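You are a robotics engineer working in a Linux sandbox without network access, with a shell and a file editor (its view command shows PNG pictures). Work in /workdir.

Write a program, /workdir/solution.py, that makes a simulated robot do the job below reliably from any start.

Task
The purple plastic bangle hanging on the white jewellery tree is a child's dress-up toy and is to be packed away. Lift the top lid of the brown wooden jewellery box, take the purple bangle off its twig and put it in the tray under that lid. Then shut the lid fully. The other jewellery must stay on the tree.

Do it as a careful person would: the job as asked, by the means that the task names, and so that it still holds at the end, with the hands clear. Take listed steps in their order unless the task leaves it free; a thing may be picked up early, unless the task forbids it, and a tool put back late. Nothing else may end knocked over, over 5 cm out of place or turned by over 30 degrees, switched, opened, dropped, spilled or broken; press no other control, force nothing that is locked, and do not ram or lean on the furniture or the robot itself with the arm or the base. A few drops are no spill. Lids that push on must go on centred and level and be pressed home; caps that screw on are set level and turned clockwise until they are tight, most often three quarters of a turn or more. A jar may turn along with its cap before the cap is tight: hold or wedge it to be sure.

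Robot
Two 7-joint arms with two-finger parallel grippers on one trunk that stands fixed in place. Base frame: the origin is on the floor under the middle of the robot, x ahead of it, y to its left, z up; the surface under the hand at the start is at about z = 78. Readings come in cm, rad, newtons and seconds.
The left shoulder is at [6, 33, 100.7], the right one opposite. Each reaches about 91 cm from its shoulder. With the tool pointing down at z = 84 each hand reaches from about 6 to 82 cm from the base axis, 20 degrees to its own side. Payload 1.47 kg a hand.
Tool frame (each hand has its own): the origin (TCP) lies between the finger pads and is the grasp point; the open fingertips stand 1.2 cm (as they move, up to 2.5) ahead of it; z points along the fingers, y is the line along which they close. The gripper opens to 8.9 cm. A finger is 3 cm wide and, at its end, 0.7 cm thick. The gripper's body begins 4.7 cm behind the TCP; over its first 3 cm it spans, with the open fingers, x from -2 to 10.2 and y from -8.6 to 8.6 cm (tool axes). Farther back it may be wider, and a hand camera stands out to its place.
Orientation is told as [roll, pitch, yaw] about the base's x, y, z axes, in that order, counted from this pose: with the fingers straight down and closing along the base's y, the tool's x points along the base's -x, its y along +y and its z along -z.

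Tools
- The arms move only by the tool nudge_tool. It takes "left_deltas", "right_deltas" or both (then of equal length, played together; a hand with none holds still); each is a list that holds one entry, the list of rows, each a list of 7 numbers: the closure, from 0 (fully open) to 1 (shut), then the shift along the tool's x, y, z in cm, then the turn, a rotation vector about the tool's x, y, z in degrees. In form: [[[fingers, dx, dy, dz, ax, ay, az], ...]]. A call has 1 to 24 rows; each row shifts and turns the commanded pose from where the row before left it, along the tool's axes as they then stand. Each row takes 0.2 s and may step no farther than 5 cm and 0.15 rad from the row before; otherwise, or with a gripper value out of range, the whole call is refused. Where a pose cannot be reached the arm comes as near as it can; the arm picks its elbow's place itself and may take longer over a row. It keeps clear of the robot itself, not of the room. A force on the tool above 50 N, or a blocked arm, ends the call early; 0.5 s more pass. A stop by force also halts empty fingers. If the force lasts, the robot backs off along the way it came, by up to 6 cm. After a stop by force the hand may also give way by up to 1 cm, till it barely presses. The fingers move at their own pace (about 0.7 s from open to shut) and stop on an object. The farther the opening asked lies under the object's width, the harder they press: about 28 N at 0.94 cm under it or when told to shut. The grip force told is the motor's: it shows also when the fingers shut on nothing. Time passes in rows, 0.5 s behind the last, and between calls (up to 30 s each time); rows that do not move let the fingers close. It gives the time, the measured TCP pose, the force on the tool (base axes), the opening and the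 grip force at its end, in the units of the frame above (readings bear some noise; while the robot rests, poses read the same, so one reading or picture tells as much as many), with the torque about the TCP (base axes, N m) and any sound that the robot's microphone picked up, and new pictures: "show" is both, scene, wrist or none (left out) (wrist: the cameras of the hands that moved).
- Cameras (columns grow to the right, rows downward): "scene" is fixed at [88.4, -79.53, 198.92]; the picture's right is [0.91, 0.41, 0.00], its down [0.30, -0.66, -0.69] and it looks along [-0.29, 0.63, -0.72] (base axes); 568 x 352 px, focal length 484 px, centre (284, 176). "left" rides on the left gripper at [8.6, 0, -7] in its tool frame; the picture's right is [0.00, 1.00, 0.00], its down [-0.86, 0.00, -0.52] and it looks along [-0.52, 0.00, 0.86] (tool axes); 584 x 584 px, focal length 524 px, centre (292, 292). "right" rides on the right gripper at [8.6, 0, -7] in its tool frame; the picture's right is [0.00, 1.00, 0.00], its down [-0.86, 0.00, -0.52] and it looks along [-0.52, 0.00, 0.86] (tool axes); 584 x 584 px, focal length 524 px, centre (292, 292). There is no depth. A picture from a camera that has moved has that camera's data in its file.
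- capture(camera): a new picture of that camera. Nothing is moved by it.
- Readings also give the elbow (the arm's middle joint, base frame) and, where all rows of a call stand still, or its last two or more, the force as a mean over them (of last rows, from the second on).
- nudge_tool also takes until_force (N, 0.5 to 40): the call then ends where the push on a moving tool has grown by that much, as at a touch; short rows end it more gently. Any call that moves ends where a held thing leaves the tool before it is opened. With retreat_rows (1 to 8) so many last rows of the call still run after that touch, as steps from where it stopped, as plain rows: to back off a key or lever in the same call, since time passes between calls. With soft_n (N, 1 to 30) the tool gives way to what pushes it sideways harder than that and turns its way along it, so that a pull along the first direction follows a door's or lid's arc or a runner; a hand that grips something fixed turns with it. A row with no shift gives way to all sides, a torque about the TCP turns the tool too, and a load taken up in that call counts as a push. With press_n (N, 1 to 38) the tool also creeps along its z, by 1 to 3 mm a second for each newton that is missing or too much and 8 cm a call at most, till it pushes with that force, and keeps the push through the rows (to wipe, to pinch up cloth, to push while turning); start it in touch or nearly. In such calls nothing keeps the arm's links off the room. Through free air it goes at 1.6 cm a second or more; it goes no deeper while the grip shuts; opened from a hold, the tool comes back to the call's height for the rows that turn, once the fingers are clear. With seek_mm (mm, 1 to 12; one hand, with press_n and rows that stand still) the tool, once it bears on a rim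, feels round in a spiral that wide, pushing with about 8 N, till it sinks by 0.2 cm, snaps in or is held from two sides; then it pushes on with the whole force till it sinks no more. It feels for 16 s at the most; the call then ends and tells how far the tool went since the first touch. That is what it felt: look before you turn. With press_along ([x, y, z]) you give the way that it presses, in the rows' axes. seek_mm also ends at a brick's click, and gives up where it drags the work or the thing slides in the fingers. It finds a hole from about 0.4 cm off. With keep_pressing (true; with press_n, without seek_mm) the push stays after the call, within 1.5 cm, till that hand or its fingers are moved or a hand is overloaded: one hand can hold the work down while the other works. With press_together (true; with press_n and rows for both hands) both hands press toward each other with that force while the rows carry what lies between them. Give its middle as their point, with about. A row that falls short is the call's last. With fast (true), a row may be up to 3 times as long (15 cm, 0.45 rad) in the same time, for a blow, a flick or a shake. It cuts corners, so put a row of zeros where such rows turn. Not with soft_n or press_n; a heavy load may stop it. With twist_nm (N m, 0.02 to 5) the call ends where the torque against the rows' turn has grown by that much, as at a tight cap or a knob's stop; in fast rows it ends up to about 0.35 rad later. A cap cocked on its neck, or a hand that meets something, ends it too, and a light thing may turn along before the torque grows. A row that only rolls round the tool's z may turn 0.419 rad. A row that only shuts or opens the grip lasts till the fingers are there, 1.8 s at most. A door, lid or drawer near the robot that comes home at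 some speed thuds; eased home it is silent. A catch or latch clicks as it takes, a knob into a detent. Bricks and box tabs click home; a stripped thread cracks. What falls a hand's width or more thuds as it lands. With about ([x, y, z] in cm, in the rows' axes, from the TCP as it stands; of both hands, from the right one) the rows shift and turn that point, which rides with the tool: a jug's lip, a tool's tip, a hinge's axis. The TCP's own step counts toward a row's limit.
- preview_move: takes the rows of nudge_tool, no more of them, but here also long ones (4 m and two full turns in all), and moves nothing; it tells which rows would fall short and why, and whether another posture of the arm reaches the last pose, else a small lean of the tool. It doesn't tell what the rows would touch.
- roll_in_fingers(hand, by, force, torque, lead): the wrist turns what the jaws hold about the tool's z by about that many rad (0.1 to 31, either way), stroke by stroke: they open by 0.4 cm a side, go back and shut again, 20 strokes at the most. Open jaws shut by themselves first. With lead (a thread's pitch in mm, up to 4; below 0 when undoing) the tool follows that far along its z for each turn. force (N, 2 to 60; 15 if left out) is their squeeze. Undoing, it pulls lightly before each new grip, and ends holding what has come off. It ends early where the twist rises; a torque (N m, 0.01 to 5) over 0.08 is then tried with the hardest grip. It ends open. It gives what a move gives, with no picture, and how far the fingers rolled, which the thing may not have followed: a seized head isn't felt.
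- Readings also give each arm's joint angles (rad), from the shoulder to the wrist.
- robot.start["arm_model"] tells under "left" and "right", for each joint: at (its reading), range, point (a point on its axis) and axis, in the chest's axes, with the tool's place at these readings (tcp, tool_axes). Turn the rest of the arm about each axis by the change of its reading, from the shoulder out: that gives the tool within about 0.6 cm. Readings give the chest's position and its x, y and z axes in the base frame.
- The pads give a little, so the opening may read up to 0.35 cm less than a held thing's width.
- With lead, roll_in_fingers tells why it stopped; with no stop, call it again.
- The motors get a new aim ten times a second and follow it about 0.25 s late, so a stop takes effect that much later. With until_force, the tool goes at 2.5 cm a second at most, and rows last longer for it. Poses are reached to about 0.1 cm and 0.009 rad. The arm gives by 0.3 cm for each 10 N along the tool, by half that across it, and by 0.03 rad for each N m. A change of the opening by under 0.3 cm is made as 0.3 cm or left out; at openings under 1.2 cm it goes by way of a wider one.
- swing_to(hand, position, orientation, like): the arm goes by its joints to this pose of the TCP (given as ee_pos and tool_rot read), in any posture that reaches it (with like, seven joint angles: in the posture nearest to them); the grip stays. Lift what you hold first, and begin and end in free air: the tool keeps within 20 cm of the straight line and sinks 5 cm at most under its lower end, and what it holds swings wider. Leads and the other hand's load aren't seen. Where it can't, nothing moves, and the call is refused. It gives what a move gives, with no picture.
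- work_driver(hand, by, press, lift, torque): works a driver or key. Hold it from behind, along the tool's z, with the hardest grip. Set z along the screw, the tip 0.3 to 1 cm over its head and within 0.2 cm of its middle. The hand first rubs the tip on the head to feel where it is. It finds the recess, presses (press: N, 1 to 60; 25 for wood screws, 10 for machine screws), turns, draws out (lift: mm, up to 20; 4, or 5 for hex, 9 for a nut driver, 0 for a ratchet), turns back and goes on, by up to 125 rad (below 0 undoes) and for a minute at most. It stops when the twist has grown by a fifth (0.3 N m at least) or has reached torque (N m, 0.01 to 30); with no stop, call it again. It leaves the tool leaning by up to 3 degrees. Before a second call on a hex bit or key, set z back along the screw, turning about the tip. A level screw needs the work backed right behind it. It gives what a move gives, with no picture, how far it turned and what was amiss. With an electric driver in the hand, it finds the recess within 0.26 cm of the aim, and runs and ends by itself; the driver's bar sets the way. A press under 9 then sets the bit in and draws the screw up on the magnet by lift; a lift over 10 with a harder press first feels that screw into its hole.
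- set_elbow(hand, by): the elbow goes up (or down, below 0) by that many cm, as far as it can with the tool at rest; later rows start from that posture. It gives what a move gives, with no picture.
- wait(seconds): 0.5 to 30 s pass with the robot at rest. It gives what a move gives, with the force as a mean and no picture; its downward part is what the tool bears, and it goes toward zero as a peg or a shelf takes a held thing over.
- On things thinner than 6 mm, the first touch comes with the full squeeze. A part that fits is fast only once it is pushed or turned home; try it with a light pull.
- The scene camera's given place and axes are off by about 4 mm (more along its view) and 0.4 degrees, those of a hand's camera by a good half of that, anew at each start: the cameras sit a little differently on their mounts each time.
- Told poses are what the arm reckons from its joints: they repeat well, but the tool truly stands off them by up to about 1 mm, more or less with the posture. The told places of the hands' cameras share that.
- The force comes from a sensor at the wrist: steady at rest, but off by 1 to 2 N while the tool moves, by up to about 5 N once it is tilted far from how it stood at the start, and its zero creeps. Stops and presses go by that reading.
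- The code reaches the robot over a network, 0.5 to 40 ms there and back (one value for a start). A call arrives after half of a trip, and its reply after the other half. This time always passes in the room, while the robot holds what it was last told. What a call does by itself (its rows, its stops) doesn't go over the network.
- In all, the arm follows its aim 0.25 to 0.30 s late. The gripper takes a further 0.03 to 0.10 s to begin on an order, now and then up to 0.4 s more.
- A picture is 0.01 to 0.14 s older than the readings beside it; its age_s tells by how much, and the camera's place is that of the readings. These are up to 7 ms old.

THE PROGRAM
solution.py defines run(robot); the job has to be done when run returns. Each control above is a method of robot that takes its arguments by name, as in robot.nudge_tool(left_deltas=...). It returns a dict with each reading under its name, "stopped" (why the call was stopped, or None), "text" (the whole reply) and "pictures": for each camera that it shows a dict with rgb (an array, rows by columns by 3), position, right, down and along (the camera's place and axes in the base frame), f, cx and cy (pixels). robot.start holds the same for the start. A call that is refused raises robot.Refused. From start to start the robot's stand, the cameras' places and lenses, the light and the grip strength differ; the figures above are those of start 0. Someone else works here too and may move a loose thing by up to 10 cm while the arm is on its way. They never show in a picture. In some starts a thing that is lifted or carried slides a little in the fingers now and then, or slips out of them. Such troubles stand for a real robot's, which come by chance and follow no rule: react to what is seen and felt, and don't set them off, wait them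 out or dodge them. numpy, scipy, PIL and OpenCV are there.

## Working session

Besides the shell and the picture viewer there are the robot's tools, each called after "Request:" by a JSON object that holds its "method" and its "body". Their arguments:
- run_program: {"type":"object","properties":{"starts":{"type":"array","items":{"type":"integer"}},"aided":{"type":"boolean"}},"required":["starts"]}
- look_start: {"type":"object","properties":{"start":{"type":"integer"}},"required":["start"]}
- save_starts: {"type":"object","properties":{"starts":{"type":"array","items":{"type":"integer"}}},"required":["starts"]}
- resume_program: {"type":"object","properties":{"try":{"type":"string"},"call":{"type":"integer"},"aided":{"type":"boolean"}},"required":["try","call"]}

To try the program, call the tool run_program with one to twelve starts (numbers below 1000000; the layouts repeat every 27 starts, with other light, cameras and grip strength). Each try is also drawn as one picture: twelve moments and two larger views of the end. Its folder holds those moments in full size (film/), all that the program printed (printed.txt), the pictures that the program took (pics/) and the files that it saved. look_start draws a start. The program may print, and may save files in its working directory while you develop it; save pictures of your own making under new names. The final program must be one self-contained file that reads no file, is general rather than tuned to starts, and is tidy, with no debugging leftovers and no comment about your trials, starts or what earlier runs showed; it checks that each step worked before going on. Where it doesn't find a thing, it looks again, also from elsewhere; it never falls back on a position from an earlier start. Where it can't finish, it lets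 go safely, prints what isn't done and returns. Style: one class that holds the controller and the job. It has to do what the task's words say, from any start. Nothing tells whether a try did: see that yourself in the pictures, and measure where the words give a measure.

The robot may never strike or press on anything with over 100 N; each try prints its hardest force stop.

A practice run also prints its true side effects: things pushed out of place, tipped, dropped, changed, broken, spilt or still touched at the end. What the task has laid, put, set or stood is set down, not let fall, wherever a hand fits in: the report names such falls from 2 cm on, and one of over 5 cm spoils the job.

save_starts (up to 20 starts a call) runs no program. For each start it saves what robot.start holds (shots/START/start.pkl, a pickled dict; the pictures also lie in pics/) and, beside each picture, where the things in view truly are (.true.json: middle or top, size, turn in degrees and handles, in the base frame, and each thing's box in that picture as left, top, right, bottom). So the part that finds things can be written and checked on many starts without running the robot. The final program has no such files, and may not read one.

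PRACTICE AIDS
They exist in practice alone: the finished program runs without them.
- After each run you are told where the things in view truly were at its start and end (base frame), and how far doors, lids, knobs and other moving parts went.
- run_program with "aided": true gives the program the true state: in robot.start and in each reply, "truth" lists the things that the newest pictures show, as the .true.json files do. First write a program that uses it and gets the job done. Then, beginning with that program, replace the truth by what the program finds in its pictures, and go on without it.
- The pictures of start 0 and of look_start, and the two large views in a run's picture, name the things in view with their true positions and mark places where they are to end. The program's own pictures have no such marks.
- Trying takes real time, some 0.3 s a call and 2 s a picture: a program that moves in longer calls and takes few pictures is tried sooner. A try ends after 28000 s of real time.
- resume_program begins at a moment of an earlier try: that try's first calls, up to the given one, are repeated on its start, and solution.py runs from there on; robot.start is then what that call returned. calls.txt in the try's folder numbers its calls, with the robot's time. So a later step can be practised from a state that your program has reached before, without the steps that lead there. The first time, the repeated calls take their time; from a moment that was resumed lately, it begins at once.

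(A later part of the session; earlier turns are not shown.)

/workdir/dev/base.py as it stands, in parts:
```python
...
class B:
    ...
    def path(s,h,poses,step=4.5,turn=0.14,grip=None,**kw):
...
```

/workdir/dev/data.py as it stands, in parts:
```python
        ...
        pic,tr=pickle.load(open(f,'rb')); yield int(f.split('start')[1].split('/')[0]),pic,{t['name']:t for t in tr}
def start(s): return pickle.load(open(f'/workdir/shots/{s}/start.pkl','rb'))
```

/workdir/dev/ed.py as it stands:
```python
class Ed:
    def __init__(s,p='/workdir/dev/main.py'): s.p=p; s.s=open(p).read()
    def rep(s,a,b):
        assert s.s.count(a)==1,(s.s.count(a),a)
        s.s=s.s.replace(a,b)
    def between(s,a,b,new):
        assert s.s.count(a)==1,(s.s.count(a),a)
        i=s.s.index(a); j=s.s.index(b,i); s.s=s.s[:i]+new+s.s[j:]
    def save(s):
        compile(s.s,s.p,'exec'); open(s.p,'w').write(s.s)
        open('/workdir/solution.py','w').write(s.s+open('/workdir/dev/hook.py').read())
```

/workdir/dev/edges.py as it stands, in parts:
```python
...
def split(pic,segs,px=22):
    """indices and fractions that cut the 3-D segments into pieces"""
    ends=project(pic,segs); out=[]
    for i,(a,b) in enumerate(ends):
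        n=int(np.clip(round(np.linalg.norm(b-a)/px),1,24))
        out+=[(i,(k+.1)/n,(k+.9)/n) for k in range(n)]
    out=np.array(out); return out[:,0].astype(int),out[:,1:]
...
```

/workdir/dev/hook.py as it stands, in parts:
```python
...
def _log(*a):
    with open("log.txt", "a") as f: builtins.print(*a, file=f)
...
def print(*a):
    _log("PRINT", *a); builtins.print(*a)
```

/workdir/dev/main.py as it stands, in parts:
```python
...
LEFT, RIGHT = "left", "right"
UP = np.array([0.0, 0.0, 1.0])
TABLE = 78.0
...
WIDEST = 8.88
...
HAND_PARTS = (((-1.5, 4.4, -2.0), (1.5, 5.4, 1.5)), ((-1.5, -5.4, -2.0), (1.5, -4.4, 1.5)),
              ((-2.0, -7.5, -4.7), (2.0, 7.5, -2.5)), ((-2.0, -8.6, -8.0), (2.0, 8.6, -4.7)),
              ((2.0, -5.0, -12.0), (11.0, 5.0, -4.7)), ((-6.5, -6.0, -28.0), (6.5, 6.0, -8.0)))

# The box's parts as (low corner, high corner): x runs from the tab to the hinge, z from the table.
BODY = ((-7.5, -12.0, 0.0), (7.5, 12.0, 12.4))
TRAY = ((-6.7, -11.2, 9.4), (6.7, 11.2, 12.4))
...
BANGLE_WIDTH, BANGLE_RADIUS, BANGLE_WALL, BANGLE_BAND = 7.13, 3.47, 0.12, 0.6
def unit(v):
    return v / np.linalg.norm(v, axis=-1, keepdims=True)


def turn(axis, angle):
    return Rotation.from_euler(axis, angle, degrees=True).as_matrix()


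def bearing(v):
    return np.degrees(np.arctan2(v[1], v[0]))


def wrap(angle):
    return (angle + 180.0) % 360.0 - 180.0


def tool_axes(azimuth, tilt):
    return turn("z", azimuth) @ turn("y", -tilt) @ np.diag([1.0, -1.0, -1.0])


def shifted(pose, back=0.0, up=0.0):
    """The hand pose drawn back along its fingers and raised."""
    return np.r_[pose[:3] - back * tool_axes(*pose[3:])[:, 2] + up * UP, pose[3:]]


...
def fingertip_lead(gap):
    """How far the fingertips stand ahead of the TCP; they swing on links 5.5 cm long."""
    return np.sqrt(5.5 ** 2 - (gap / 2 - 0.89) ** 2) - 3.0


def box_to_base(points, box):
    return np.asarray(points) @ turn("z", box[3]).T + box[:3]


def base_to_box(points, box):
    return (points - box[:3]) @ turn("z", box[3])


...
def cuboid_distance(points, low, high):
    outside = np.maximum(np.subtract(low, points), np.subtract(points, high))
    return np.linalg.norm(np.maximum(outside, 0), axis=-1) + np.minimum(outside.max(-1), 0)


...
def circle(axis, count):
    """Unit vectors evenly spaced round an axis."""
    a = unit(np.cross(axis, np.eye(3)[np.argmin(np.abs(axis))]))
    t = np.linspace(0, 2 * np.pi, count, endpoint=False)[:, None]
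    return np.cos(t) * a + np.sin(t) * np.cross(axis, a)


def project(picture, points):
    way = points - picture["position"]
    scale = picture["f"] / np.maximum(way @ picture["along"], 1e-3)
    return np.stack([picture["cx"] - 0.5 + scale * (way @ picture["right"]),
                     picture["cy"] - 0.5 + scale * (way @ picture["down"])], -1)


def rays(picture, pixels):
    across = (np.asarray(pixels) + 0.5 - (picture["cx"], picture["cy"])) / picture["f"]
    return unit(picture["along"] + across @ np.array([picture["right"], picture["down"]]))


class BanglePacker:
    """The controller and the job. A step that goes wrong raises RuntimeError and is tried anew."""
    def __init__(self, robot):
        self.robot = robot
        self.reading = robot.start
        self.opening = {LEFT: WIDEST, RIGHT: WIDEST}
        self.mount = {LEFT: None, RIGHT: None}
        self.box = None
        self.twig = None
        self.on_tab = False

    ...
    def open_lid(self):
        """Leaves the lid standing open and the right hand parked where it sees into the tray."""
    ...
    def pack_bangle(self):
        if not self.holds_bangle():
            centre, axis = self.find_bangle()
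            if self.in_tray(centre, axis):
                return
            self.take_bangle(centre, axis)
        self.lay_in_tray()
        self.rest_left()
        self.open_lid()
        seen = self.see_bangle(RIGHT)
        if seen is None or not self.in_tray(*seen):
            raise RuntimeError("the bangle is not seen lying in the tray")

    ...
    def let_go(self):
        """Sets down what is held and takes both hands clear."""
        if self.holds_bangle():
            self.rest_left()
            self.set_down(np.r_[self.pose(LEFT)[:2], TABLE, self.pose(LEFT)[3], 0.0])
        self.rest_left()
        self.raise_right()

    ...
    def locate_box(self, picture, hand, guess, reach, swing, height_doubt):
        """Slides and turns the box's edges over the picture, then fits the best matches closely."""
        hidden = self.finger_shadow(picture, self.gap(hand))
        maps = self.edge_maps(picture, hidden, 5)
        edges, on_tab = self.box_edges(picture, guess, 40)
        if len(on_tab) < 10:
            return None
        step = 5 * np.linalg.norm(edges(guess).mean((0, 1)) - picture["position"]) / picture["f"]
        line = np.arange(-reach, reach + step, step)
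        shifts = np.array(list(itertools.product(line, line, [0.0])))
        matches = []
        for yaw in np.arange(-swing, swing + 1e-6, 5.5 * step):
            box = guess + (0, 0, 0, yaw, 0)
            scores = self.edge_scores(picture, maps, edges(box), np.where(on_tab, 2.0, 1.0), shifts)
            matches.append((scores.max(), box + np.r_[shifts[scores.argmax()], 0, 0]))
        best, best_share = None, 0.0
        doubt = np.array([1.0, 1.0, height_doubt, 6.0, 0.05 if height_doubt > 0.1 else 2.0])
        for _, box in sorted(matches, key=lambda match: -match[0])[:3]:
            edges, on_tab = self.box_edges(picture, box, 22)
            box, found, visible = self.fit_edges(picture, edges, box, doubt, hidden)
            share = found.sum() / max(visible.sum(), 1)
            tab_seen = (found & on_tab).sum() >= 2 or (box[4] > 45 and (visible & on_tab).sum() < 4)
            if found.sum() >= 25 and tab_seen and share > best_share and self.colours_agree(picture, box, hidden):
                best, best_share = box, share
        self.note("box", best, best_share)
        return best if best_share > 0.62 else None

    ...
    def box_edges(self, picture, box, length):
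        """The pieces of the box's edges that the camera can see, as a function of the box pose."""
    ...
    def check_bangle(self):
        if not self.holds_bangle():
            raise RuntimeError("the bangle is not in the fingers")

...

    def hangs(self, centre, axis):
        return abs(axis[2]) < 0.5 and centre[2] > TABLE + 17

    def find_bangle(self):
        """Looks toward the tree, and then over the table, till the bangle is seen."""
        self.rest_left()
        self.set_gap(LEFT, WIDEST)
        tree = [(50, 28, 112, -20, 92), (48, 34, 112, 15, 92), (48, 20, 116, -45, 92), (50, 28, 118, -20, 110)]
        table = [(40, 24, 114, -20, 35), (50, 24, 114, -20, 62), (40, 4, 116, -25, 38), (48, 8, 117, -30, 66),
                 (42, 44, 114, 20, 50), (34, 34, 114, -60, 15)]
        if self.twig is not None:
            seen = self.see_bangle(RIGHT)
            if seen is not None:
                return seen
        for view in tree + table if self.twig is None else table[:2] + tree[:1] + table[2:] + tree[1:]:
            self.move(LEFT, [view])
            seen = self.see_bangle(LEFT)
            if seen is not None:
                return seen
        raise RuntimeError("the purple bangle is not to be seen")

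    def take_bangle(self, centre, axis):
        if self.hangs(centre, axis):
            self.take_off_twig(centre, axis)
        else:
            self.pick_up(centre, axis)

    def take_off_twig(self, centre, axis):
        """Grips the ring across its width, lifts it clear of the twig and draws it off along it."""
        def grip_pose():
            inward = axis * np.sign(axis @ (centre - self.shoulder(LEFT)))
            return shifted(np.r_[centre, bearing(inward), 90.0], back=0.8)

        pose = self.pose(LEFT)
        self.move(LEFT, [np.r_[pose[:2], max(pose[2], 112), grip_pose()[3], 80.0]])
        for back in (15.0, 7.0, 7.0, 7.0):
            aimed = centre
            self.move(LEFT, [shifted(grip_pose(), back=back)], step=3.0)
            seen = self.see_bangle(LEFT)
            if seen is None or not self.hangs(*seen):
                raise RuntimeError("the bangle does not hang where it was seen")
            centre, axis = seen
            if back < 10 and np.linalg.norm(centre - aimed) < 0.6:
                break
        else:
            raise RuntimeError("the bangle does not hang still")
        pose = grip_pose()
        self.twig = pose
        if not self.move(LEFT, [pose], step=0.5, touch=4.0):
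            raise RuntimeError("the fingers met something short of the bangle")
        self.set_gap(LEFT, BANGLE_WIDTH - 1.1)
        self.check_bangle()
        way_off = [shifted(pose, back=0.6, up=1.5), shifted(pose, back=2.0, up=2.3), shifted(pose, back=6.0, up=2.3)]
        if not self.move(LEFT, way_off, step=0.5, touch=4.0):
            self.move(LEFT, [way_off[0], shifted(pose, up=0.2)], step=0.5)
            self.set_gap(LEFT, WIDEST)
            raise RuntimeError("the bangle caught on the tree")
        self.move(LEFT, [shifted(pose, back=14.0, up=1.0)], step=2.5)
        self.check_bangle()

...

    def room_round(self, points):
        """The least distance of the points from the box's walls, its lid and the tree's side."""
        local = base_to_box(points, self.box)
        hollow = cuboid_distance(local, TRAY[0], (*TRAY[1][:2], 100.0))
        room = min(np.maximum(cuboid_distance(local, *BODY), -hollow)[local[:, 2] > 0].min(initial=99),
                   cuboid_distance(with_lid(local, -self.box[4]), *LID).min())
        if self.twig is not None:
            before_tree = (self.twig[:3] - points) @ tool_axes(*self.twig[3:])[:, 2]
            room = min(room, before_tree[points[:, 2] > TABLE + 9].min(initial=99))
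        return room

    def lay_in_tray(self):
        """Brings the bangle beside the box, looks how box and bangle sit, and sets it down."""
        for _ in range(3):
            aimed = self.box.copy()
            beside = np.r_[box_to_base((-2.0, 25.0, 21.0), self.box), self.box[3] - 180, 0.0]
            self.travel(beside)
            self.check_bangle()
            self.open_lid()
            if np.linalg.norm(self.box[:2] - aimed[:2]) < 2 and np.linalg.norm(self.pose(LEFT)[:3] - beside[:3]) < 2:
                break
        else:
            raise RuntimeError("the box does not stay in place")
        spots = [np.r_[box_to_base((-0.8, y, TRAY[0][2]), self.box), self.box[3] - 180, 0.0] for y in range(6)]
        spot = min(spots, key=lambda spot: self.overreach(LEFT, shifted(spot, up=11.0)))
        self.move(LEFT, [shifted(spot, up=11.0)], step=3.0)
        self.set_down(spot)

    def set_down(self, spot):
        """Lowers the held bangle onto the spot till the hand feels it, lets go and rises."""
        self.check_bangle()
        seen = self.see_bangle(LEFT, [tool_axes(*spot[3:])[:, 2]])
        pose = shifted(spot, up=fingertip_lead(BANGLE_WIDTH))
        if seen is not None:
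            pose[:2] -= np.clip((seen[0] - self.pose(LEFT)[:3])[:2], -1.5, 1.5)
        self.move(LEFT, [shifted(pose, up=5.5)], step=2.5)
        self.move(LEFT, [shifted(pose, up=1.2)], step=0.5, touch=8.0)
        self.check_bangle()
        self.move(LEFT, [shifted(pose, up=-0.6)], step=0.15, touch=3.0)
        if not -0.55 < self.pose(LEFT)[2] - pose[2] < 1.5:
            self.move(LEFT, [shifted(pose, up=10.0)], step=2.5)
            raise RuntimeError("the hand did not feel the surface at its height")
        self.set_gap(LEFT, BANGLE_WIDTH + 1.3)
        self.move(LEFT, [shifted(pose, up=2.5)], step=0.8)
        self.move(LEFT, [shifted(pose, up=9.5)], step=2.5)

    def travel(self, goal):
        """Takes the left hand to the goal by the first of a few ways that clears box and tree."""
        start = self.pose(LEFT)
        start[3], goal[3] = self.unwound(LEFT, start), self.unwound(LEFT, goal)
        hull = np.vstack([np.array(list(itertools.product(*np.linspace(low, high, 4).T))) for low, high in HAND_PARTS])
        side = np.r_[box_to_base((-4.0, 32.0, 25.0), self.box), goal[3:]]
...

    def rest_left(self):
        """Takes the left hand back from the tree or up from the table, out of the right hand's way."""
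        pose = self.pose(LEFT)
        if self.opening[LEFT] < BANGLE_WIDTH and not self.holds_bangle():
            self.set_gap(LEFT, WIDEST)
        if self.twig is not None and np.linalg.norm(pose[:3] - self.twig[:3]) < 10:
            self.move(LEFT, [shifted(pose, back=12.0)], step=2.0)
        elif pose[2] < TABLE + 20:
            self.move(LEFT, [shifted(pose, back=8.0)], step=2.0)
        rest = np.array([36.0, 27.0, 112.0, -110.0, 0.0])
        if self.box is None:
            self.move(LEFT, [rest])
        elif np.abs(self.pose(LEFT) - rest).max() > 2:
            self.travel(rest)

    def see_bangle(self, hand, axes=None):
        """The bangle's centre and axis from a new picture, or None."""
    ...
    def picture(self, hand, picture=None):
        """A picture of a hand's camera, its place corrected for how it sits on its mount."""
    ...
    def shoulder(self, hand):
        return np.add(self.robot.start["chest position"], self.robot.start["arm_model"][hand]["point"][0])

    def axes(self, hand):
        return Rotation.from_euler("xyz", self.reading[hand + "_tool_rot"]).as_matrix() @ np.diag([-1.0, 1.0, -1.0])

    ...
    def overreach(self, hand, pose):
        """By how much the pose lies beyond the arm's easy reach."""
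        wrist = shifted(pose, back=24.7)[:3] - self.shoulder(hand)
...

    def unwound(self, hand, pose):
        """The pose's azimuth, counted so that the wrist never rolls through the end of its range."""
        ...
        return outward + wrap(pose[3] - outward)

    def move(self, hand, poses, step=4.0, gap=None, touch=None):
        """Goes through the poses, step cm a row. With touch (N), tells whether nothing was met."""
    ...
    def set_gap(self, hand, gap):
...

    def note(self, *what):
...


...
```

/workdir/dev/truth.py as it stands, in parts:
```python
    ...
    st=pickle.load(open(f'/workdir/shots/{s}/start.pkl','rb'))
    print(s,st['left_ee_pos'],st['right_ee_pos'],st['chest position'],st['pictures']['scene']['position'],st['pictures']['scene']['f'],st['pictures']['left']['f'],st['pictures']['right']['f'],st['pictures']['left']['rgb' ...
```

View /workdir/view/a.png

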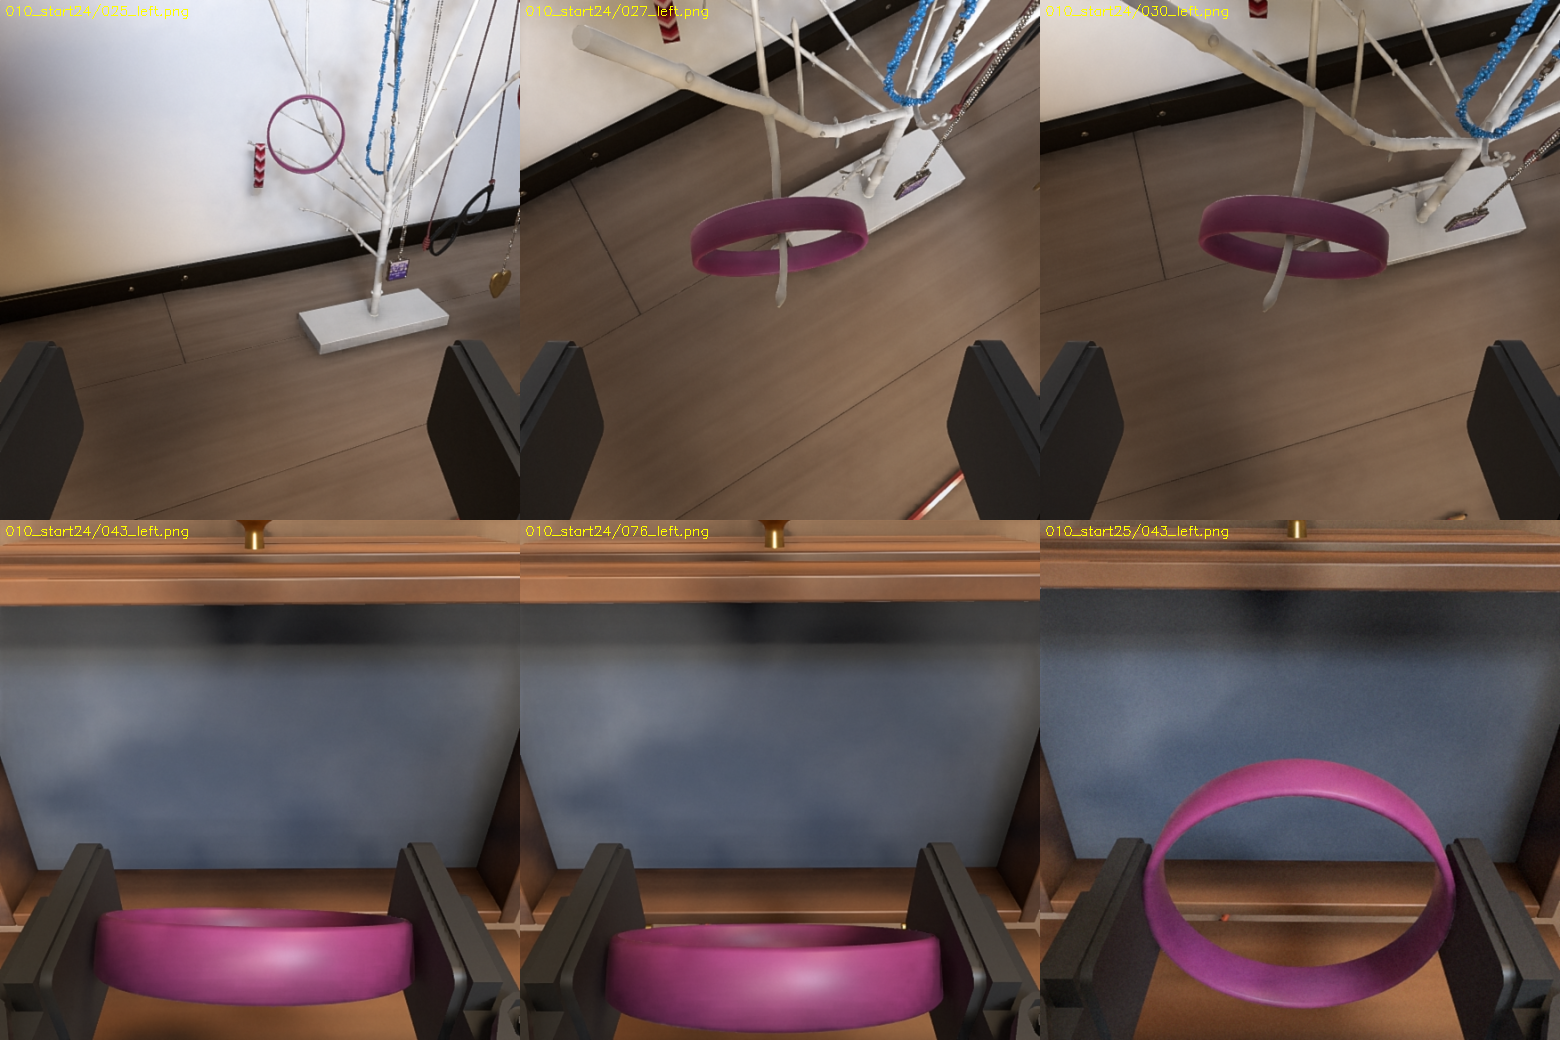

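```bash
cd /workdir && cat runs/010_start24/pics/025_left.json; echo; cat > dev/ringdata.py <<'E'
import glob,json,re,cv2,numpy as np,sys,pickle,os
sys.path.insert(0,'/workdir/dev')
import main as M
def nums(s): return np.array([float(x) for x in re.findall(r'-?\d+\.?\d*(?:e-?\d+)?',s)])
def load(png,mount):
    j=json.load(open(png[:-4]+'.json')); p={k:(np.array(v) if isinstance(v,list) else v) for k,v in j.items()}
    p['rgb']=cv2.imread(png)[...,::-1].copy()
    ax=np.array([p['right'],p['down'],p['along']]).T@M.CAMERA_AXES
    p['position']=p['position']+ax@mount; return p
def ring_pics(pat='010_*'):
    for d in sorted(glob.glob('/workdir/runs/'+pat)):
        L=open(d+'/log.txt').read().split('\n')
        m=[nums(l.split('mount')[1])[:3] for l in L if ' mount ' in l]
        truth=[];B=None
        for l in L:
            if ' B [' in l: B=nums(l.split(' B ')[1])[:4]
            if ' ring ' in l: truth.append(B)
        lefts=sorted(glob.glob(d+'/pics/*_left.png'))[1:]
        rights=sorted(glob.glob(d+'/pics/*_right.png'))
        for f,t in zip(lefts,truth): yield f,load(f,m[1]),t
        yield rights[-4],load(rights[-4],m[0]),truth[-1]
E
cat > dev/ring2.py <<'E'
import sys; sys.path.insert(0,'/workdir/dev')
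from main import *
from ringdata import ring_pics
import time
np.set_printoptions(precision=2,suppress=True,linewidth=200)
def masks(picture):
    colour = cv2.GaussianBlur(picture["rgb"].astype(np.float32), (0, 0), 1.0)
    purple = (np.minimum(colour[..., 0], colour[..., 2]) - colour[..., 1]) / (colour.max(2) + 25)
    _, labels, stats, _ = cv2.connectedComponentsWithStats(cv2.dilate(np.uint8(purple > 0.06), np.ones((9, 9))))
    for label in 1 + np.argsort(-stats[1:, cv2.CC_STAT_AREA])[:4]:
        blob = labels == label
        mask = blob & (purple > max(0.05, 0.45 * np.percentile(purple[blob & (purple > 0.06)], 80)))
        if max(stats[label, 2:4]) < 45 or mask.sum() < 80: continue
        yield mask
DIM=[3.565,3.50,3.35,0.6]
def fit_ring(picture, mask, dim=DIM):
    rims=np.array([(dim[0],0),(dim[1],dim[3]),(dim[1],-dim[3]),(dim[2],dim[3]),(dim[2],-dim[3])])
    outline = mask & (cv2.erode(np.uint8(mask), np.ones((3, 3))) == 0)
    body, edge = [np.argwhere(m)[np.linspace(0, m.sum() - 1, 300).astype(int), ::-1] for m in (mask, outline)]
    ways = circle(UP, 120)[:, :2].T
    def ring(x,frame):
        return x[:3], frame @ Rotation.from_rotvec([x[3],x[4],0]).as_matrix()
    spokes=circle(UP,72)
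    shape=rims[:, :1, None] * spokes + rims[:, 1:, None] * UP
    def outside(x, frame, pixels):
        c,R=ring(x,frame)
        reach = (project(picture, c + shape@R.T) @ ways).max(1)
        return np.maximum((pixels @ ways - reach[:3].max(0)).max(1), (reach[3:].min(0) - pixels @ ways).min(1))
    middle, sides, angle = cv2.minAreaRect(np.float32(body))
    size, ray = max(sides), rays(picture, middle)
    angle=np.radians(angle+(90 if sides[0]<sides[1] else 0))
    long_way=unit(rays(picture,np.add(middle,(np.cos(angle),np.sin(angle))))-ray)
    slant=np.arccos(min(sides)/size)+0.17
    out=[]
    for s in (slant,-slant):
        frame=np.column_stack([long_way,np.cross(ray,long_way),ray])@Rotation.from_rotvec([s,0,0]).as_matrix()
        x = np.r_[picture["position"] + ray * BANGLE_WIDTH * picture["f"] / size / (ray @ picture["along"]), 0, 0, 0]
        for slack in (size/15,size/80):
            r = least_squares(lambda x: np.r_[outside(x,frame,edge)-x[5], 3*x[5]], x, loss="cauchy", f_scale=slack, x_scale=[1, 1, 1, 0.2, 0.2, 3], max_nfev=25); x=r.x
        c,R=ring(x,frame)
        explained = np.mean(outside(x,frame,body) < 1.5)
        on_outline = np.mean(np.abs(outside(x,frame,edge) - x[5]) < 1.5 + size / 100)
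        line = np.float32(project(picture, c + 3.47*spokes@R.T))
        covered = cv2.remap(cv2.dilate(np.float32(mask), np.ones((3, 3))), line[None], None, cv2.INTER_NEAREST).mean()
        out.append((r.cost/slack**2,c,R[:,2],explained*on_outline*covered,x[5]))
    return sorted(out,key=lambda o:o[0])
if __name__=='__main__':
    for f,p,t in ring_pics(sys.argv[1]):
        t0=time.time()
        for m in list(masks(p))[:1]:
            o=fit_ring(p,m); a=o[0]; ray=unit(t[:3]-p['position']); e=a[1]-t[:3]
            print(f.split('/')[-3][9:],f[-13:-4],'d %.0f depth %.2f lat %.2f'%(np.linalg.norm(t[:3]-p['position']),e@ray,np.linalg.norm(np.cross(e,ray))),'tilt %.0f/%.0f'%(np.degrees(np.arcsin(abs(a[2][2]))),t[3]),'az %.0f'%((bearing(a[2])+90)%180-90),'m %.2f b %.1f c %.0f|%.0f t2 %.0f'%(a[3],a[4],a[0],o[1][0],np.degrees(np.arcsin(abs(o[1][2][2])))),'%.1fs'%(time.time()-t0))
E
python3 dev/ring2.py '010_start2[0-4]'
```

```text
{"position": [43.11, 30.49, 120.16], "right": [-0.3384, -0.941, -0.0056], "down": [-0.4616, 0.1711, -0.8705], "along": [0.82, -0.292, -0.4922], "f": 524.5, "cx": 292.0, "cy": 292.0, "age_s": 0.027}
20 /025_left d 45 depth -0.69 lat 0.17 tilt 1/1 az -23 m 0.80 b -0.5 c 98|98 t2 1 0.2s
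20 /028_left d 24 depth -0.43 lat 0.13 tilt 2/1 az -24 m 1.00 b -1.4 c 21|99 t2 43 0.3s
20 /031_left d 17 depth -0.43 lat 0.11 tilt 3/1 az -23 m 0.99 b -2.4 c 23|120 t2 63 0.2s
20 /044_left d 11 depth -0.33 lat 0.12 tilt 88/89 az 26 m 0.96 b -2.1 c 22|74 t2 2 0.2s
20 057_right d 48 depth -0.46 lat 0.06 tilt 89/90 az -37 m 1.00 b -0.4 c 31|43 t2 3 0.1s
21 /025_left d 45 depth -0.74 lat 0.58 tilt 1/1 az -24 m 0.85 b -1.0 c 78|78 t2 1 0.2s
21 /027_left d 18 depth 0.30 lat 0.08 tilt 0/1 az -23 m 0.92 b -1.5 c 29|151 t2 35 0.2s
21 /029_left d 17 depth 0.21 lat 0.12 tilt 0/1 az -23 m 0.94 b -1.7 c 26|150 t2 35 0.3s
21 /041_left d 11 depth -1.11 lat 0.35 tilt 41/44 az 1 m 0.78 b -16.5 c 39|39 t2 41 0.1s
21 /052_left d 11 depth -1.13 lat 0.29 tilt 41/44 az 1 m 0.73 b -17.6 c 37|37 t2 41 0.2s
21 /063_left d 11 depth -0.84 lat 0.24 tilt 42/44 az -1 m 0.82 b -13.9 c 22|114 t2 62 0.1s
21 075_right d 47 depth -0.79 lat 0.03 tilt nan/90 az 53 m 1.00 b -0.9 c 40|47 t2 3 0.1s
22 /026_left d 44 depth -0.58 lat 0.18 tilt 1/1 az -24 m 0.90 b -1.2 c 51|51 t2 1 0.2s
22 /029_left d 24 depth -0.33 lat 0.13 tilt 2/1 az -23 m 1.00 b -2.2 c 19|92 t2 42 0.2s
22 /031_left d 16 depth -0.32 lat 0.22 tilt 2/1 az -23 m 0.99 b -3.3 c 29|119 t2 61 0.1s
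22 /044_left d 11 depth -0.15 lat 0.13 tilt 88/89 az 6 m 0.90 b -3.2 c 47|109 t2 4 0.1s
22 057_right d 47 depth -0.13 lat 0.15 tilt 89/90 az 71 m 1.00 b -0.7 c 42|51 t2 5 0.1s
23 /025_left d 45 depth -0.54 lat 0.25 tilt 1/1 az -24 m 0.87 b -1.0 c 68|89 t2 21 0.1s
23 /027_left d 19 depth 0.20 lat 0.16 tilt 1/1 az -23 m 0.94 b -1.8 c 31|145 t2 33 0.1s
23 /029_left d 18 depth 0.24 lat 0.16 tilt 0/1 az -23 m 0.94 b -1.8 c 30|151 t2 33 0.1s
23 /041_left d 12 depth -1.09 lat 0.05 tilt 40/44 az 5 m 0.75 b -19.6 c 41|41 t2 40 0.2s
23 /052_left d 12 depth -1.23 lat 0.04 tilt 40/44 az 4 m 0.74 b -20.7 c 41|42 t2 39 0.2s
23 064_right d 47 depth -0.18 lat 0.19 tilt 89/90 az -46 m 1.00 b -0.7 c 43|54 t2 4 0.1s
24 /025_left d 45 depth -0.64 lat 0.16 tilt 1/1 az -23 m 0.79 b -0.6 c 111|229 t2 41 0.2s
24 /027_left d 19 depth 0.11 lat 0.05 tilt 0/1 az -23 m 0.95 b -1.8 c 23|151 t2 36 0.1s
24 /030_left d 18 depth 0.31 lat 0.08 tilt 0/1 az -23 m 0.93 b -1.6 c 28|141 t2 34 0.1s
24 /043_left d 12 depth -0.21 lat 0.18 tilt 44/44 az -2 m 1.00 b -3.3 c 6|6 t2 44 0.1s
24 /054_left d 12 depth -0.18 lat 0.19 tilt 44/44 az -2 m 1.00 b -2.9 c 6|6 t2 44 0.2s
24 /065_left d 12 depth -0.10 lat 0.11 tilt 45/45 az -2 m 0.96 b -2.0 c 15|15 t2 45 0.1s
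24 /076_left d 11 depth -0.88 lat 0.19 tilt 42/45 az -0 m 0.77 b -15.6 c 43|43 t2 42 0.2s
24 088_right d 47 depth -0.19 lat 0.09 tilt 89/90 az -71 m 1.00 b -1.1 c 51|60 t2 4 0.1s/workdir/dev/ring2.py:52: RuntimeWarning: invalid value encountered in arcsin
  print(f.split('/')[-3][9:],f[-13:-4],'d %.0f depth %.2f lat %.2f'%(np.linalg.norm(t[:3]-p['position']),e@ray,np.linalg.norm(np.cross(e,ray))),'tilt %.0f/%.0f'%(np.degrees(np.arcsin(abs(a[2][2]))),t[3]),'az %.0f'%((bearing(a[2])+90)%180-90),'m %.2f b %.1f c %.0f|%.0f t2 %.0f'%(a[3],a[4],a[0],o[1][0],np.degrees(np.arcsin(abs(o[1][2][2])))),'%.1fs'%(time.time()-t0))
```

```bash
cd /workdir && cat > dev/ring_cal.py <<'E'
from ring2 import *
from scipy.sparse import lil_matrix
D=[]
for f,p,t in ring_pics('010_*'):
    if np.linalg.norm(t[:3]-p['position'])>30: continue
    m=next(masks(p)); o=fit_ring(p,m)[0]
    if o[3]<0.85: continue
    outline = m & (cv2.erode(np.uint8(m), np.ones((3, 3))) == 0)
    e=np.argwhere(outline)[np.linspace(0,outline.sum()-1,200).astype(int),::-1]
    a=circle(o[2],4); D.append((p,e,o[1],np.column_stack([a[0],a[1],o[2]]),t[:3]))
print(len(D))
ways = circle(UP, 120)[:, :2].T; spokes=circle(UP,72)
def res(x):
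    dim=x[:5]; rims=np.array([(dim[0],0),(dim[1],dim[3]),(dim[1],-dim[3]),(dim[2],dim[3]),(dim[2],-dim[3])])
    shape=rims[:, :1, None] * spokes + rims[:, 1:, None] * UP; out=[]
    for i,(p,e,c,F,t) in enumerate(D):
        y=x[5+5*i:10+5*i]; R=F@Rotation.from_rotvec([y[3],y[4],0]).as_matrix()
        reach=(project(p,c+y[:3]+shape@R.T)@ways).max(1); E=e@ways
        out.append(np.maximum((E-reach[:3].max(0)).max(1),(reach[3:].min(0)-E).min(1))-dim[4]); out.append((c+y[:3]-t)*8)
    return np.concatenate(out)
S=lil_matrix((203*len(D),5+5*len(D))); S[:,:5]=1
for i in range(len(D)): S[203*i:203*i+203,5+5*i:10+5*i]=1
r=least_squares(res,np.r_[DIM,0,np.zeros(5*len(D))],jac_sparsity=S,loss='soft_l1',f_scale=1.0,max_nfev=30)
print(np.round(r.x[:5],3).tolist()); R=r.fun.reshape(len(D),203); print(np.median(np.abs(R[:,:200]),1)); print((R[:,200:]/8).std(0),(R[:,200:]/8).mean(0))
E
cd dev && python3 ring_cal.py
```

```text
36
[3.612, 3.554, 3.389, 0.587, -1.891]
[0.47 0.73 1.52 0.39 0.63 1.04 0.44 0.58 0.93 0.47 0.64 0.87 0.44 0.71 0.49 0.37 0.63 0.71 0.7  0.58 0.55 0.71 1.33 0.59 0.57 0.62 0.67 0.51 0.49 0.52 0.45 0.74 0.87 0.42 0.68 1.29]
[0.13 0.12 0.15] [-0.03 -0.   -0.07]
```

```bash
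cd /workdir && python3 - <<'E'
import sys; sys.path.insert(0,'/workdir/dev')
from ed import Ed
e=Ed()
e.between('# The bangle: outer width','\n\ndef unit','''# The bangle: its width in the fingers, half its height, and its three outer and two inner rims (radius, height).
BANGLE_WIDTH, BANGLE_BAND = 7.13, 0.6
BANGLE_RIMS = np.array([(3.60, 0.0), (3.54, 0.58), (3.54, -0.58), (3.40, 0.58), (3.40, -0.58)])
''')
e.between('    def see_bangle(self, hand, axes=None):','    # ------------------------------------------------------------------ pictures and edges','''    def see_bangle(self, hand):
        """The bangle's centre and axis from a new picture, or None."""
        return self.locate_bangle(self.picture(hand))

    def locate_bangle(self, picture):
        colour = cv2.GaussianBlur(picture["rgb"].astype(np.float32), (0, 0), 1.0)
        purple = (np.minimum(colour[..., 0], colour[..., 2]) - colour[..., 1]) / (colour.max(2) + 25)
        _, labels, stats, _ = cv2.connectedComponentsWithStats(cv2.dilate(np.uint8(purple > 0.06), np.ones((9, 9))))
        best, best_match = None, 0.0
        for label in 1 + np.argsort(-stats[1:, cv2.CC_STAT_AREA])[:4]:
            blob = labels == label
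            mask = blob & (purple > max(0.05, 0.45 * np.percentile(purple[blob & (purple > 0.06)], 80)))
            if max(stats[label, 2:4]) < 45 or mask.sum() < 80:
                continue
            _, centre, axis, match = min((self.fit_ring(picture, mask, side) for side in (1, -1)), key=lambda f: f[0])
            if match > best_match and centre[2] > TABLE - 4:
                best, best_match = (centre, axis), match
        self.note("ring", best, best_match)
        return best if best_match > 0.4 else None

    @staticmethod
    def fit_ring(picture, mask, side):
        """Fits the bangle's outline to purple pixels, starting from a slant to the one or the other side.

        Gives the misfit, the centre, the axis and how much of ring and pixels agree (0 to 1).
        """
        outline = mask & (cv2.erode(np.uint8(mask), np.ones((3, 3))) == 0)
        body, outline = [np.argwhere(m)[np.linspace(0, m.sum() - 1, 300).astype(int), ::-1] for m in (mask, outline)]
        middle, sides, angle = cv2.minAreaRect(np.float32(body))
        size, ray = max(sides), rays(picture, middle)
        long_way = unit(rays(picture, middle + turn("z", angle)[:2, int(sides[0] < sides[1])]) - ray)
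        slant = side * (np.degrees(np.arccos(min(sides) / size)) + 10)
        frame = np.column_stack([long_way, np.cross(ray, long_way), ray]) @ turn("x", slant)
        rims = BANGLE_RIMS[:, :1, None] * circle(72) + BANGLE_RIMS[:, 1:, None] * UP
        ways = circle(120)[:, :2].T

        def axes_of(x):
            return frame @ turn("xy", x[3:5])

        def rim_pixels(x):
            return project(picture, x[:3] + rims @ axes_of(x).T)

        def outside(x, pixels):
            """How far pixels lie outside the ring's image: beyond its outer rims or within both inner ones."""
            extents, pixels = (rim_pixels(x) @ ways).max(1), pixels @ ways
            return np.maximum((pixels - extents[:3].max(0)).max(1), (extents[3:].min(0) - pixels).min(1)) - x[5]

        x = np.r_[picture["position"] + ray * BANGLE_WIDTH * picture["f"] / size / (ray @ picture["along"]), 0, 0, -1]
        for slack in (size / 15, size / 80):
            fit = least_squares(outside, x, args=(outline,), loss="cauchy", f_scale=slack, max_nfev=25,
                                x_scale=[1, 1, 1, 10, 10, 3], bounds=([-np.inf] * 5 + [-3], [np.inf] * 5 + [1]))
            x = fit.x
        line = np.float32(rim_pixels(x).mean(0))[None]
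        covered = cv2.remap(cv2.dilate(np.float32(mask), np.ones((3, 3))), line, None, cv2.INTER_NEAREST).mean()
        match = covered * np.mean(outside(x, body) < 2.5) * np.mean(np.abs(fit.fun) < 1.5 + size / 100)
        return fit.cost, x[:3], axes_of(x)[:, 2], match

''')
e.between('def circle(axis, count):','def project(','''def circle(count):
    angles = np.linspace(0, 2 * np.pi, count, endpoint=False)
    return np.column_stack([np.cos(angles), np.sin(angles), np.zeros(count)])


''')
e.rep('self.see_bangle(LEFT, [tool_axes(*spot[3:])[:, 2]])','self.see_bangle(LEFT)')
e.save()
E
cat > dev/t_ring2.py <<'E'
import sys; sys.path.insert(0,'/workdir/dev')
from main import *
from ringdata import ring_pics
import collections,time
np.set_printoptions(precision=2,suppress=True,linewidth=200)
class R: start={}
B=BanglePacker(R); last=[None]
B.note=lambda k,*w: last.__setitem__(0,w)
G=collections.defaultdict(list)
for f,p,t in ring_pics(sys.argv[1]):
    t0=time.time(); B.locate_bangle(p); ring,m=last[0]
    d=np.linalg.norm(t[:3]-p['position']); ray=unit(t[:3]-p['position'])
    if ring is None: print('none',f); continue
    e=ring[0]-t[:3]; tilt=np.degrees(np.arcsin(min(abs(ring[1][2]),1)))
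    G[('right' if 'right' in f else 'left', int(d//7)*7, int(round(t[3]/30)*30))].append((e@ray,np.linalg.norm(np.cross(e,ray)),tilt-t[3],m,time.time()-t0))
for k in sorted(G):
    a=np.array(G[k]); print(k,len(a),'min',a.min(0),'max',a.max(0))
E
python3 dev/t_ring2.py '0[01][90]_*'
```

```text
('left', 7, 30) 7 min [-0.31  0.11 -0.51  0.84  0.12] max [0.   0.26 0.13 1.   0.29]
('left', 7, 60) 3 min [-0.08  0.1  -0.25  0.76  0.11] max [0.06 0.14 0.13 0.98 0.21]
('left', 7, 90) 10 min [-0.17  0.05 -1.47  0.89  0.09] max [ 0.04  0.14 -0.25  0.96  0.36]
('left', 14, 0) 18 min [-0.21  0.02 -0.77  0.91  0.1 ] max [0.61 0.42 2.09 1.   0.54]
('left', 21, 0) 10 min [-0.2   0.03  1.02  1.    0.1 ] max [-0.03  0.46  1.66  1.    0.64]
('left', 42, 0) 11 min [-0.26  0.11 -0.13  0.75  0.1 ] max [ 0.19  0.59 27.39  0.99  0.47]
('left', 49, 0) 3 min [-0.35  0.16  1.02  0.76  0.19] max [-0.14  0.18  2.37  0.91  0.34]
('right', 42, 90) 12 min [-0.17  0.04 -1.17  1.    0.07] max [0.48 0.38 0.   1.   0.48]
('right', 49, 90) 2 min [0.19 0.12 0.   1.   0.17] max [0.22 0.13 0.   1.   0.18]
```

```bash
cd /workdir && python3 - <<'E'
import sys; sys.path.insert(0,'/workdir/dev')
from ed import Ed
e=Ed()
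e.rep('''def box_to_base(points, box):''','''def hand_points(pose):
    """Points that fill the gripper, its camera and the wrist."""
    return pose[:3] + HAND_POINTS @ tool_axes(*pose[3:]).T


def level_tilt(axis):
    """For a ring held with that axis (tool frame): the usable tilt that levels it best, and what is left."""
    tilt = (np.degrees(np.arctan2(axis[0], -axis[2])) + 60) % 180 - 60
    return np.clip(tilt, 0, 55), abs(tilt - np.clip(tilt, 0, 55))


def box_to_base(points, box):''')
e.rep('''((-6.5, -6.0, -28.0), (6.5, 6.0, -8.0)))
''','''((-6.5, -6.0, -28.0), (6.5, 6.0, -8.0)))
HAND_POINTS = np.array([point for part in HAND_PARTS for point in itertools.product(
    *[np.linspace(low, high, int((high - low) / 1.3) + 2) for low, high in zip(*part)])])
''')
e.rep('''        self.twig = None
''','''        self.twig = None  # the hand pose that took the bangle off the tree
        self.grip = None  # the held bangle's centre and axis in the tool frame
''')
e.rep('''            self.take_bangle(centre, axis)
''','''            if self.hangs(centre):
                self.take_off_twig(centre, axis)
            else:
                self.pick_up(centre, axis)
''')
e.rep('''            self.set_down(np.r_[self.pose(LEFT)[:2], TABLE, self.pose(LEFT)[3], 0.0])
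''','''            self.set_down([np.r_[self.pose(LEFT)[:2], self.box[2]]])
''')
e.between('    def hangs(self, centre, axis):','    def find_bangle(self):','''    def hangs(self, centre):
        x, y, z = base_to_box(centre, self.box)
        return z > 20 or (z > 8 and (abs(x) > 12 or abs(y) > 16))

''')
e.between('    def take_bangle(self, centre, axis):','    def take_off_twig(','')
e.rep('not self.hangs(*seen)','not self.hangs(seen[0])')
e.between('''        self.set_gap(LEFT, BANGLE_WIDTH - 1.1)
        self.check_bangle()
        way_off''','    def room_round(self, points):','''        self.close_on_bangle(centre, axis)
        way_off = [shifted(pose, back=0.6, up=1.5), shifted(pose, back=2.0, up=2.3), shifted(pose, back=6.0, up=2.3)]
        if not self.move(LEFT, way_off, step=0.5, touch=4.0):
            self.check_bangle()
            self.move(LEFT, [way_off[0], shifted(pose, up=0.2)], step=0.5)
            self.set_gap(LEFT, WIDEST)
            raise RuntimeError("the bangle caught on the tree")
        self.move(LEFT, [shifted(pose, back=14.0, up=1.0)], step=2.5)
        self.check_bangle()

    def pick_up(self, centre, axis):
        """Takes a fallen bangle across its width, with the fingertips just above what it lies on."""
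        def grip_pose(azimuth, tilt):
            at = (-max(1.4 * np.sin(np.radians(tilt)) - 0.3, 0), 0, fingertip_lead(BANGLE_WIDTH) - 0.45)
            return np.r_[centre - tool_axes(azimuth, tilt) @ at, azimuth, tilt]

        def drawback(azimuth, tilt):
            held = axis @ tool_axes(azimuth, tilt)
            return 60 * max(abs(held[1]) - 0.12, 0) + (tilt + level_tilt(held)[1]) / 10 + abs(wrap(azimuth + 90)) / 90

        for _ in range(4):
            aimed = centre
            choices = [(grip_pose(*way), shifted(grip_pose(*way), back=8.0), drawback(*way))
                       for way in itertools.product(range(-180, 180, 10), (0, 15, 30, 45, 60))]
            pose, entry = self.choose(choices)
            self.travel(entry)
            seen = self.see_bangle(LEFT)
            if seen is None or self.hangs(seen[0]):
                raise RuntimeError("the bangle does not lie where it was seen")
            centre, axis = seen
            if np.linalg.norm(centre - aimed) < 0.7 and abs(axis @ tool_axes(*pose[3:])[:, 1]) < 0.35:
                break
        else:
            raise RuntimeError("the bangle does not lie still")
        pose = grip_pose(*pose[3:])
        self.move(LEFT, [shifted(pose, up=3.0)], step=2.0)
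        self.move(LEFT, [shifted(pose, up=-1.2)], step=0.25, touch=3.0)
        if self.pose(LEFT)[2] > pose[2] + 0.3:
            raise RuntimeError("the fingers met something short of the bangle")
        advance = (fingertip_lead(BANGLE_WIDTH) - fingertip_lead(WIDEST)) * np.cos(np.radians(pose[4]))
        self.move(LEFT, [shifted(self.pose(LEFT), up=advance)])
        self.close_on_bangle(centre, axis)
        self.move(LEFT, [shifted(pose, up=3.0), entry], step=1.5)
        self.check_bangle()

    def close_on_bangle(self, centre, axis):
        self.set_gap(LEFT, BANGLE_WIDTH - 1.1)
        self.check_bangle()
        self.grip = self.in_tool(centre, axis)

    def in_tool(self, centre, axis):
        return (centre - self.pose(LEFT)[:3]) @ self.axes(LEFT), axis @ self.axes(LEFT)

    def choose(self, choices):
        """Of (pose, entry pose, drawback) for the left hand, the best one that has room and is in reach."""
        best, best_cost = None, np.inf
        for pose, entry, cost in sorted(choices, key=lambda choice: choice[2]):
            cost += 5 * max(self.overreach(LEFT, pose), self.overreach(LEFT, entry))
            if cost < best_cost and abs(wrap(pose[3] - bearing(pose[:3] - self.shoulder(LEFT)))) < 155:
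                room = min(self.room_round(hand_points(way)) for way in (pose, shifted(pose, up=4.0), entry))
                cost += 10 * max(1.5 - room, 0)
                if room > 0.3 and cost < best_cost:
                    best, best_cost = (pose, entry), cost
        if best is None:
            raise RuntimeError("the hand has no room there")
        return best

''')
e.rep('hollow = cuboid_distance(local, TRAY[0], (*TRAY[1][:2], 100.0))','hollow = cuboid_distance(local, (*TRAY[0][:2], 0.0), (*TRAY[1][:2], 100.0))')
e.between('    def lay_in_tray(self):','    def rest_left(self):','''    def lay_in_tray(self):
        """Brings the bangle beside the box, makes sure how the box stands, and sets it down inside."""
        for _ in range(3):
            beside = np.r_[box_to_base((-2.0, 25.0, 21.0), self.box), -140.0, 0.0]
            self.travel(beside)
            self.check_bangle()
            aimed = self.box[:2]
            self.open_lid()
            if np.linalg.norm(self.box[:2] - aimed) < 2:
                return self.set_down([box_to_base((-0.8, y, TRAY[0][2]), self.box) for y in range(6)])
        raise RuntimeError("the box does not stay in place")

    def set_down(self, spots):
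        """Lowers the held bangle onto the first handy spot till the hand feels it, lets go and rises."""
        seen = self.see_bangle(LEFT)
        if seen is not None and np.linalg.norm(self.in_tool(*seen)[0]) < 4:
            self.grip = self.in_tool(*seen)
        offset, axis = self.grip
        tilt, slant = level_tilt(axis)
        down = -tool_axes(0.0, tilt)[2]
        lowest = max(down @ (-1.3, 0, fingertip_lead(BANGLE_WIDTH)),
                     down @ offset + BANGLE_BAND + BANGLE_WIDTH / 2 * np.sin(np.radians(slant)))
        choices = []
        for (rank, spot), twist in itertools.product(enumerate(spots), range(-180, 180, 15)):
            azimuth = self.box[3] + 180 + twist
            pose = np.r_[(spot - tool_axes(azimuth, tilt) @ offset)[:2], spot[2] + lowest, azimuth, tilt]
            choices.append((pose, shifted(pose, up=9.0), rank / 5 + abs(twist) / 90))
        pose, entry = self.choose(choices)
        self.travel(entry)
        self.move(LEFT, [shifted(pose, up=5.5)], step=2.5)
        self.move(LEFT, [shifted(pose, up=1.2)], step=0.5, touch=8.0)
        self.check_bangle()
        self.move(LEFT, [shifted(pose, up=-0.9)], step=0.15, touch=3.0)
        if not -0.8 < self.pose(LEFT)[2] - pose[2] < 1.5:
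            self.move(LEFT, [entry], step=2.5)
            raise RuntimeError("the hand did not feel the surface at its height")
        self.set_gap(LEFT, BANGLE_WIDTH + 1.3)
        self.move(LEFT, [shifted(pose, up=2.5)], step=0.8)
        self.move(LEFT, [entry], step=2.5)

    def travel(self, goal):
        """Takes the left hand to the goal by the first of a few ways that clears box and tree."""
        start, goal = self.pose(LEFT), goal.copy()
        start[3], goal[3] = self.unwound(LEFT, start), self.unwound(LEFT, goal)
        side = np.r_[box_to_base((-4.0, 32.0, 25.0), self.box), goal[3:]]

        def lifted(pose, height):
            return np.r_[pose[:2], max(pose[2], TABLE + height), pose[3:]]

        def room(way):
            poses = np.vstack([np.linspace(a, b, 10) for a, b in zip([start] + way, way)])
            return min(3.0, *(self.room_round(hand_points(pose)) for pose in poses))

        ways = [[goal], [np.r_[start[:3], goal[3:]], goal], [side, goal],
                [lifted(start, 22), side, lifted(goal, 22), goal], [lifted(start, 36), lifted(goal, 36), goal]]
        rooms = np.array([room(way) for way in ways])
        self.move(LEFT, ways[np.argmax(rooms > rooms.max() - 0.3)], step=3.5)

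''')
e.rep('''        elif pose[2] < TABLE + 20:
            self.move(LEFT, [shifted(pose, back=8.0)], step=2.0)
        rest = np.array([36.0, 27.0, 112.0, -110.0, 0.0])''','''        elif pose[2] < TABLE + 17:
            self.move(LEFT, [shifted(pose, up=4.0), shifted(pose, back=5.0, up=4.0)], step=2.0)
        rest = np.array([42.0, 27.0, 112.0, -110.0, 0.0])''')
e.rep('''        return min(room, before_tree''' if False else '''            edges, on_tab = self.box_edges(picture, box, 22)
''','''            edges, on_tab = self.box_edges(picture, box, 22)
            if len(on_tab) < 25:
                continue
''')
e.save()
E
cat > dev/fault.py <<'E'

# ---- fault injection (development only)
_FAULTS = FAULT_TABLE
_orig_run = BanglePacker.run
def _run(self):
    key = tuple(np.round(self.robot.start["right_ee_pos"], 1))
    self.fault = _FAULTS.get(key)
    _log(0, "fault", key, self.fault)
    _orig_run(self)
BanglePacker.run = _run
_orig_lay = BanglePacker.lay_in_tray
def _lay(self):
    f = self.fault
    if f and f[0] == "drop":
        self.fault = None
        p = self.pose(LEFT)
        goal = np.array(f[1], float)
        if f[2] == "twig": goal = shifted(self.twig, back=goal[0], up=goal[1]); self.move(LEFT, [goal])
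        elif f[2] == "box": goal[:3] = box_to_base(goal[:3], self.box); self.travel(goal)
        else: self.travel(goal)
        self.set_gap(LEFT, WIDEST); self.opening[LEFT] = WIDEST
        self.reading = self.robot.wait(seconds=0.5)
        raise RuntimeError("INJECTED drop")
    _orig_lay(self)
BanglePacker.lay_in_tray = _lay
E
cat > dev/mkfault.py <<'E'
import sys,pickle,numpy as np
table=eval(sys.argv[1]); T={}
for s,f in table.items():
    st=pickle.load(open(f'/workdir/shots/{s}/start.pkl','rb')); T[tuple(float(v) for v in np.round(st['right_ee_pos'],1))]=f
src=open('/workdir/dev/main.py').read()+open('/workdir/dev/hook.py').read()+open('/workdir/dev/fault.py').read().replace('FAULT_TABLE',repr(T))
open('/workdir/solution.py','w').write(src); print(len(T))
E
python3 dev/mkfault.py "{1:('drop',(7,2,0,0,0),'twig'),2:('drop',(14,1,0,0,0),'twig'),3:('drop',(62,14,104,-90,45),'abs'),4:('drop',(48,11,99,-140,0),'abs'),5:('drop',(0,12,21,-170,0),'box')}"
```

```text
5
```

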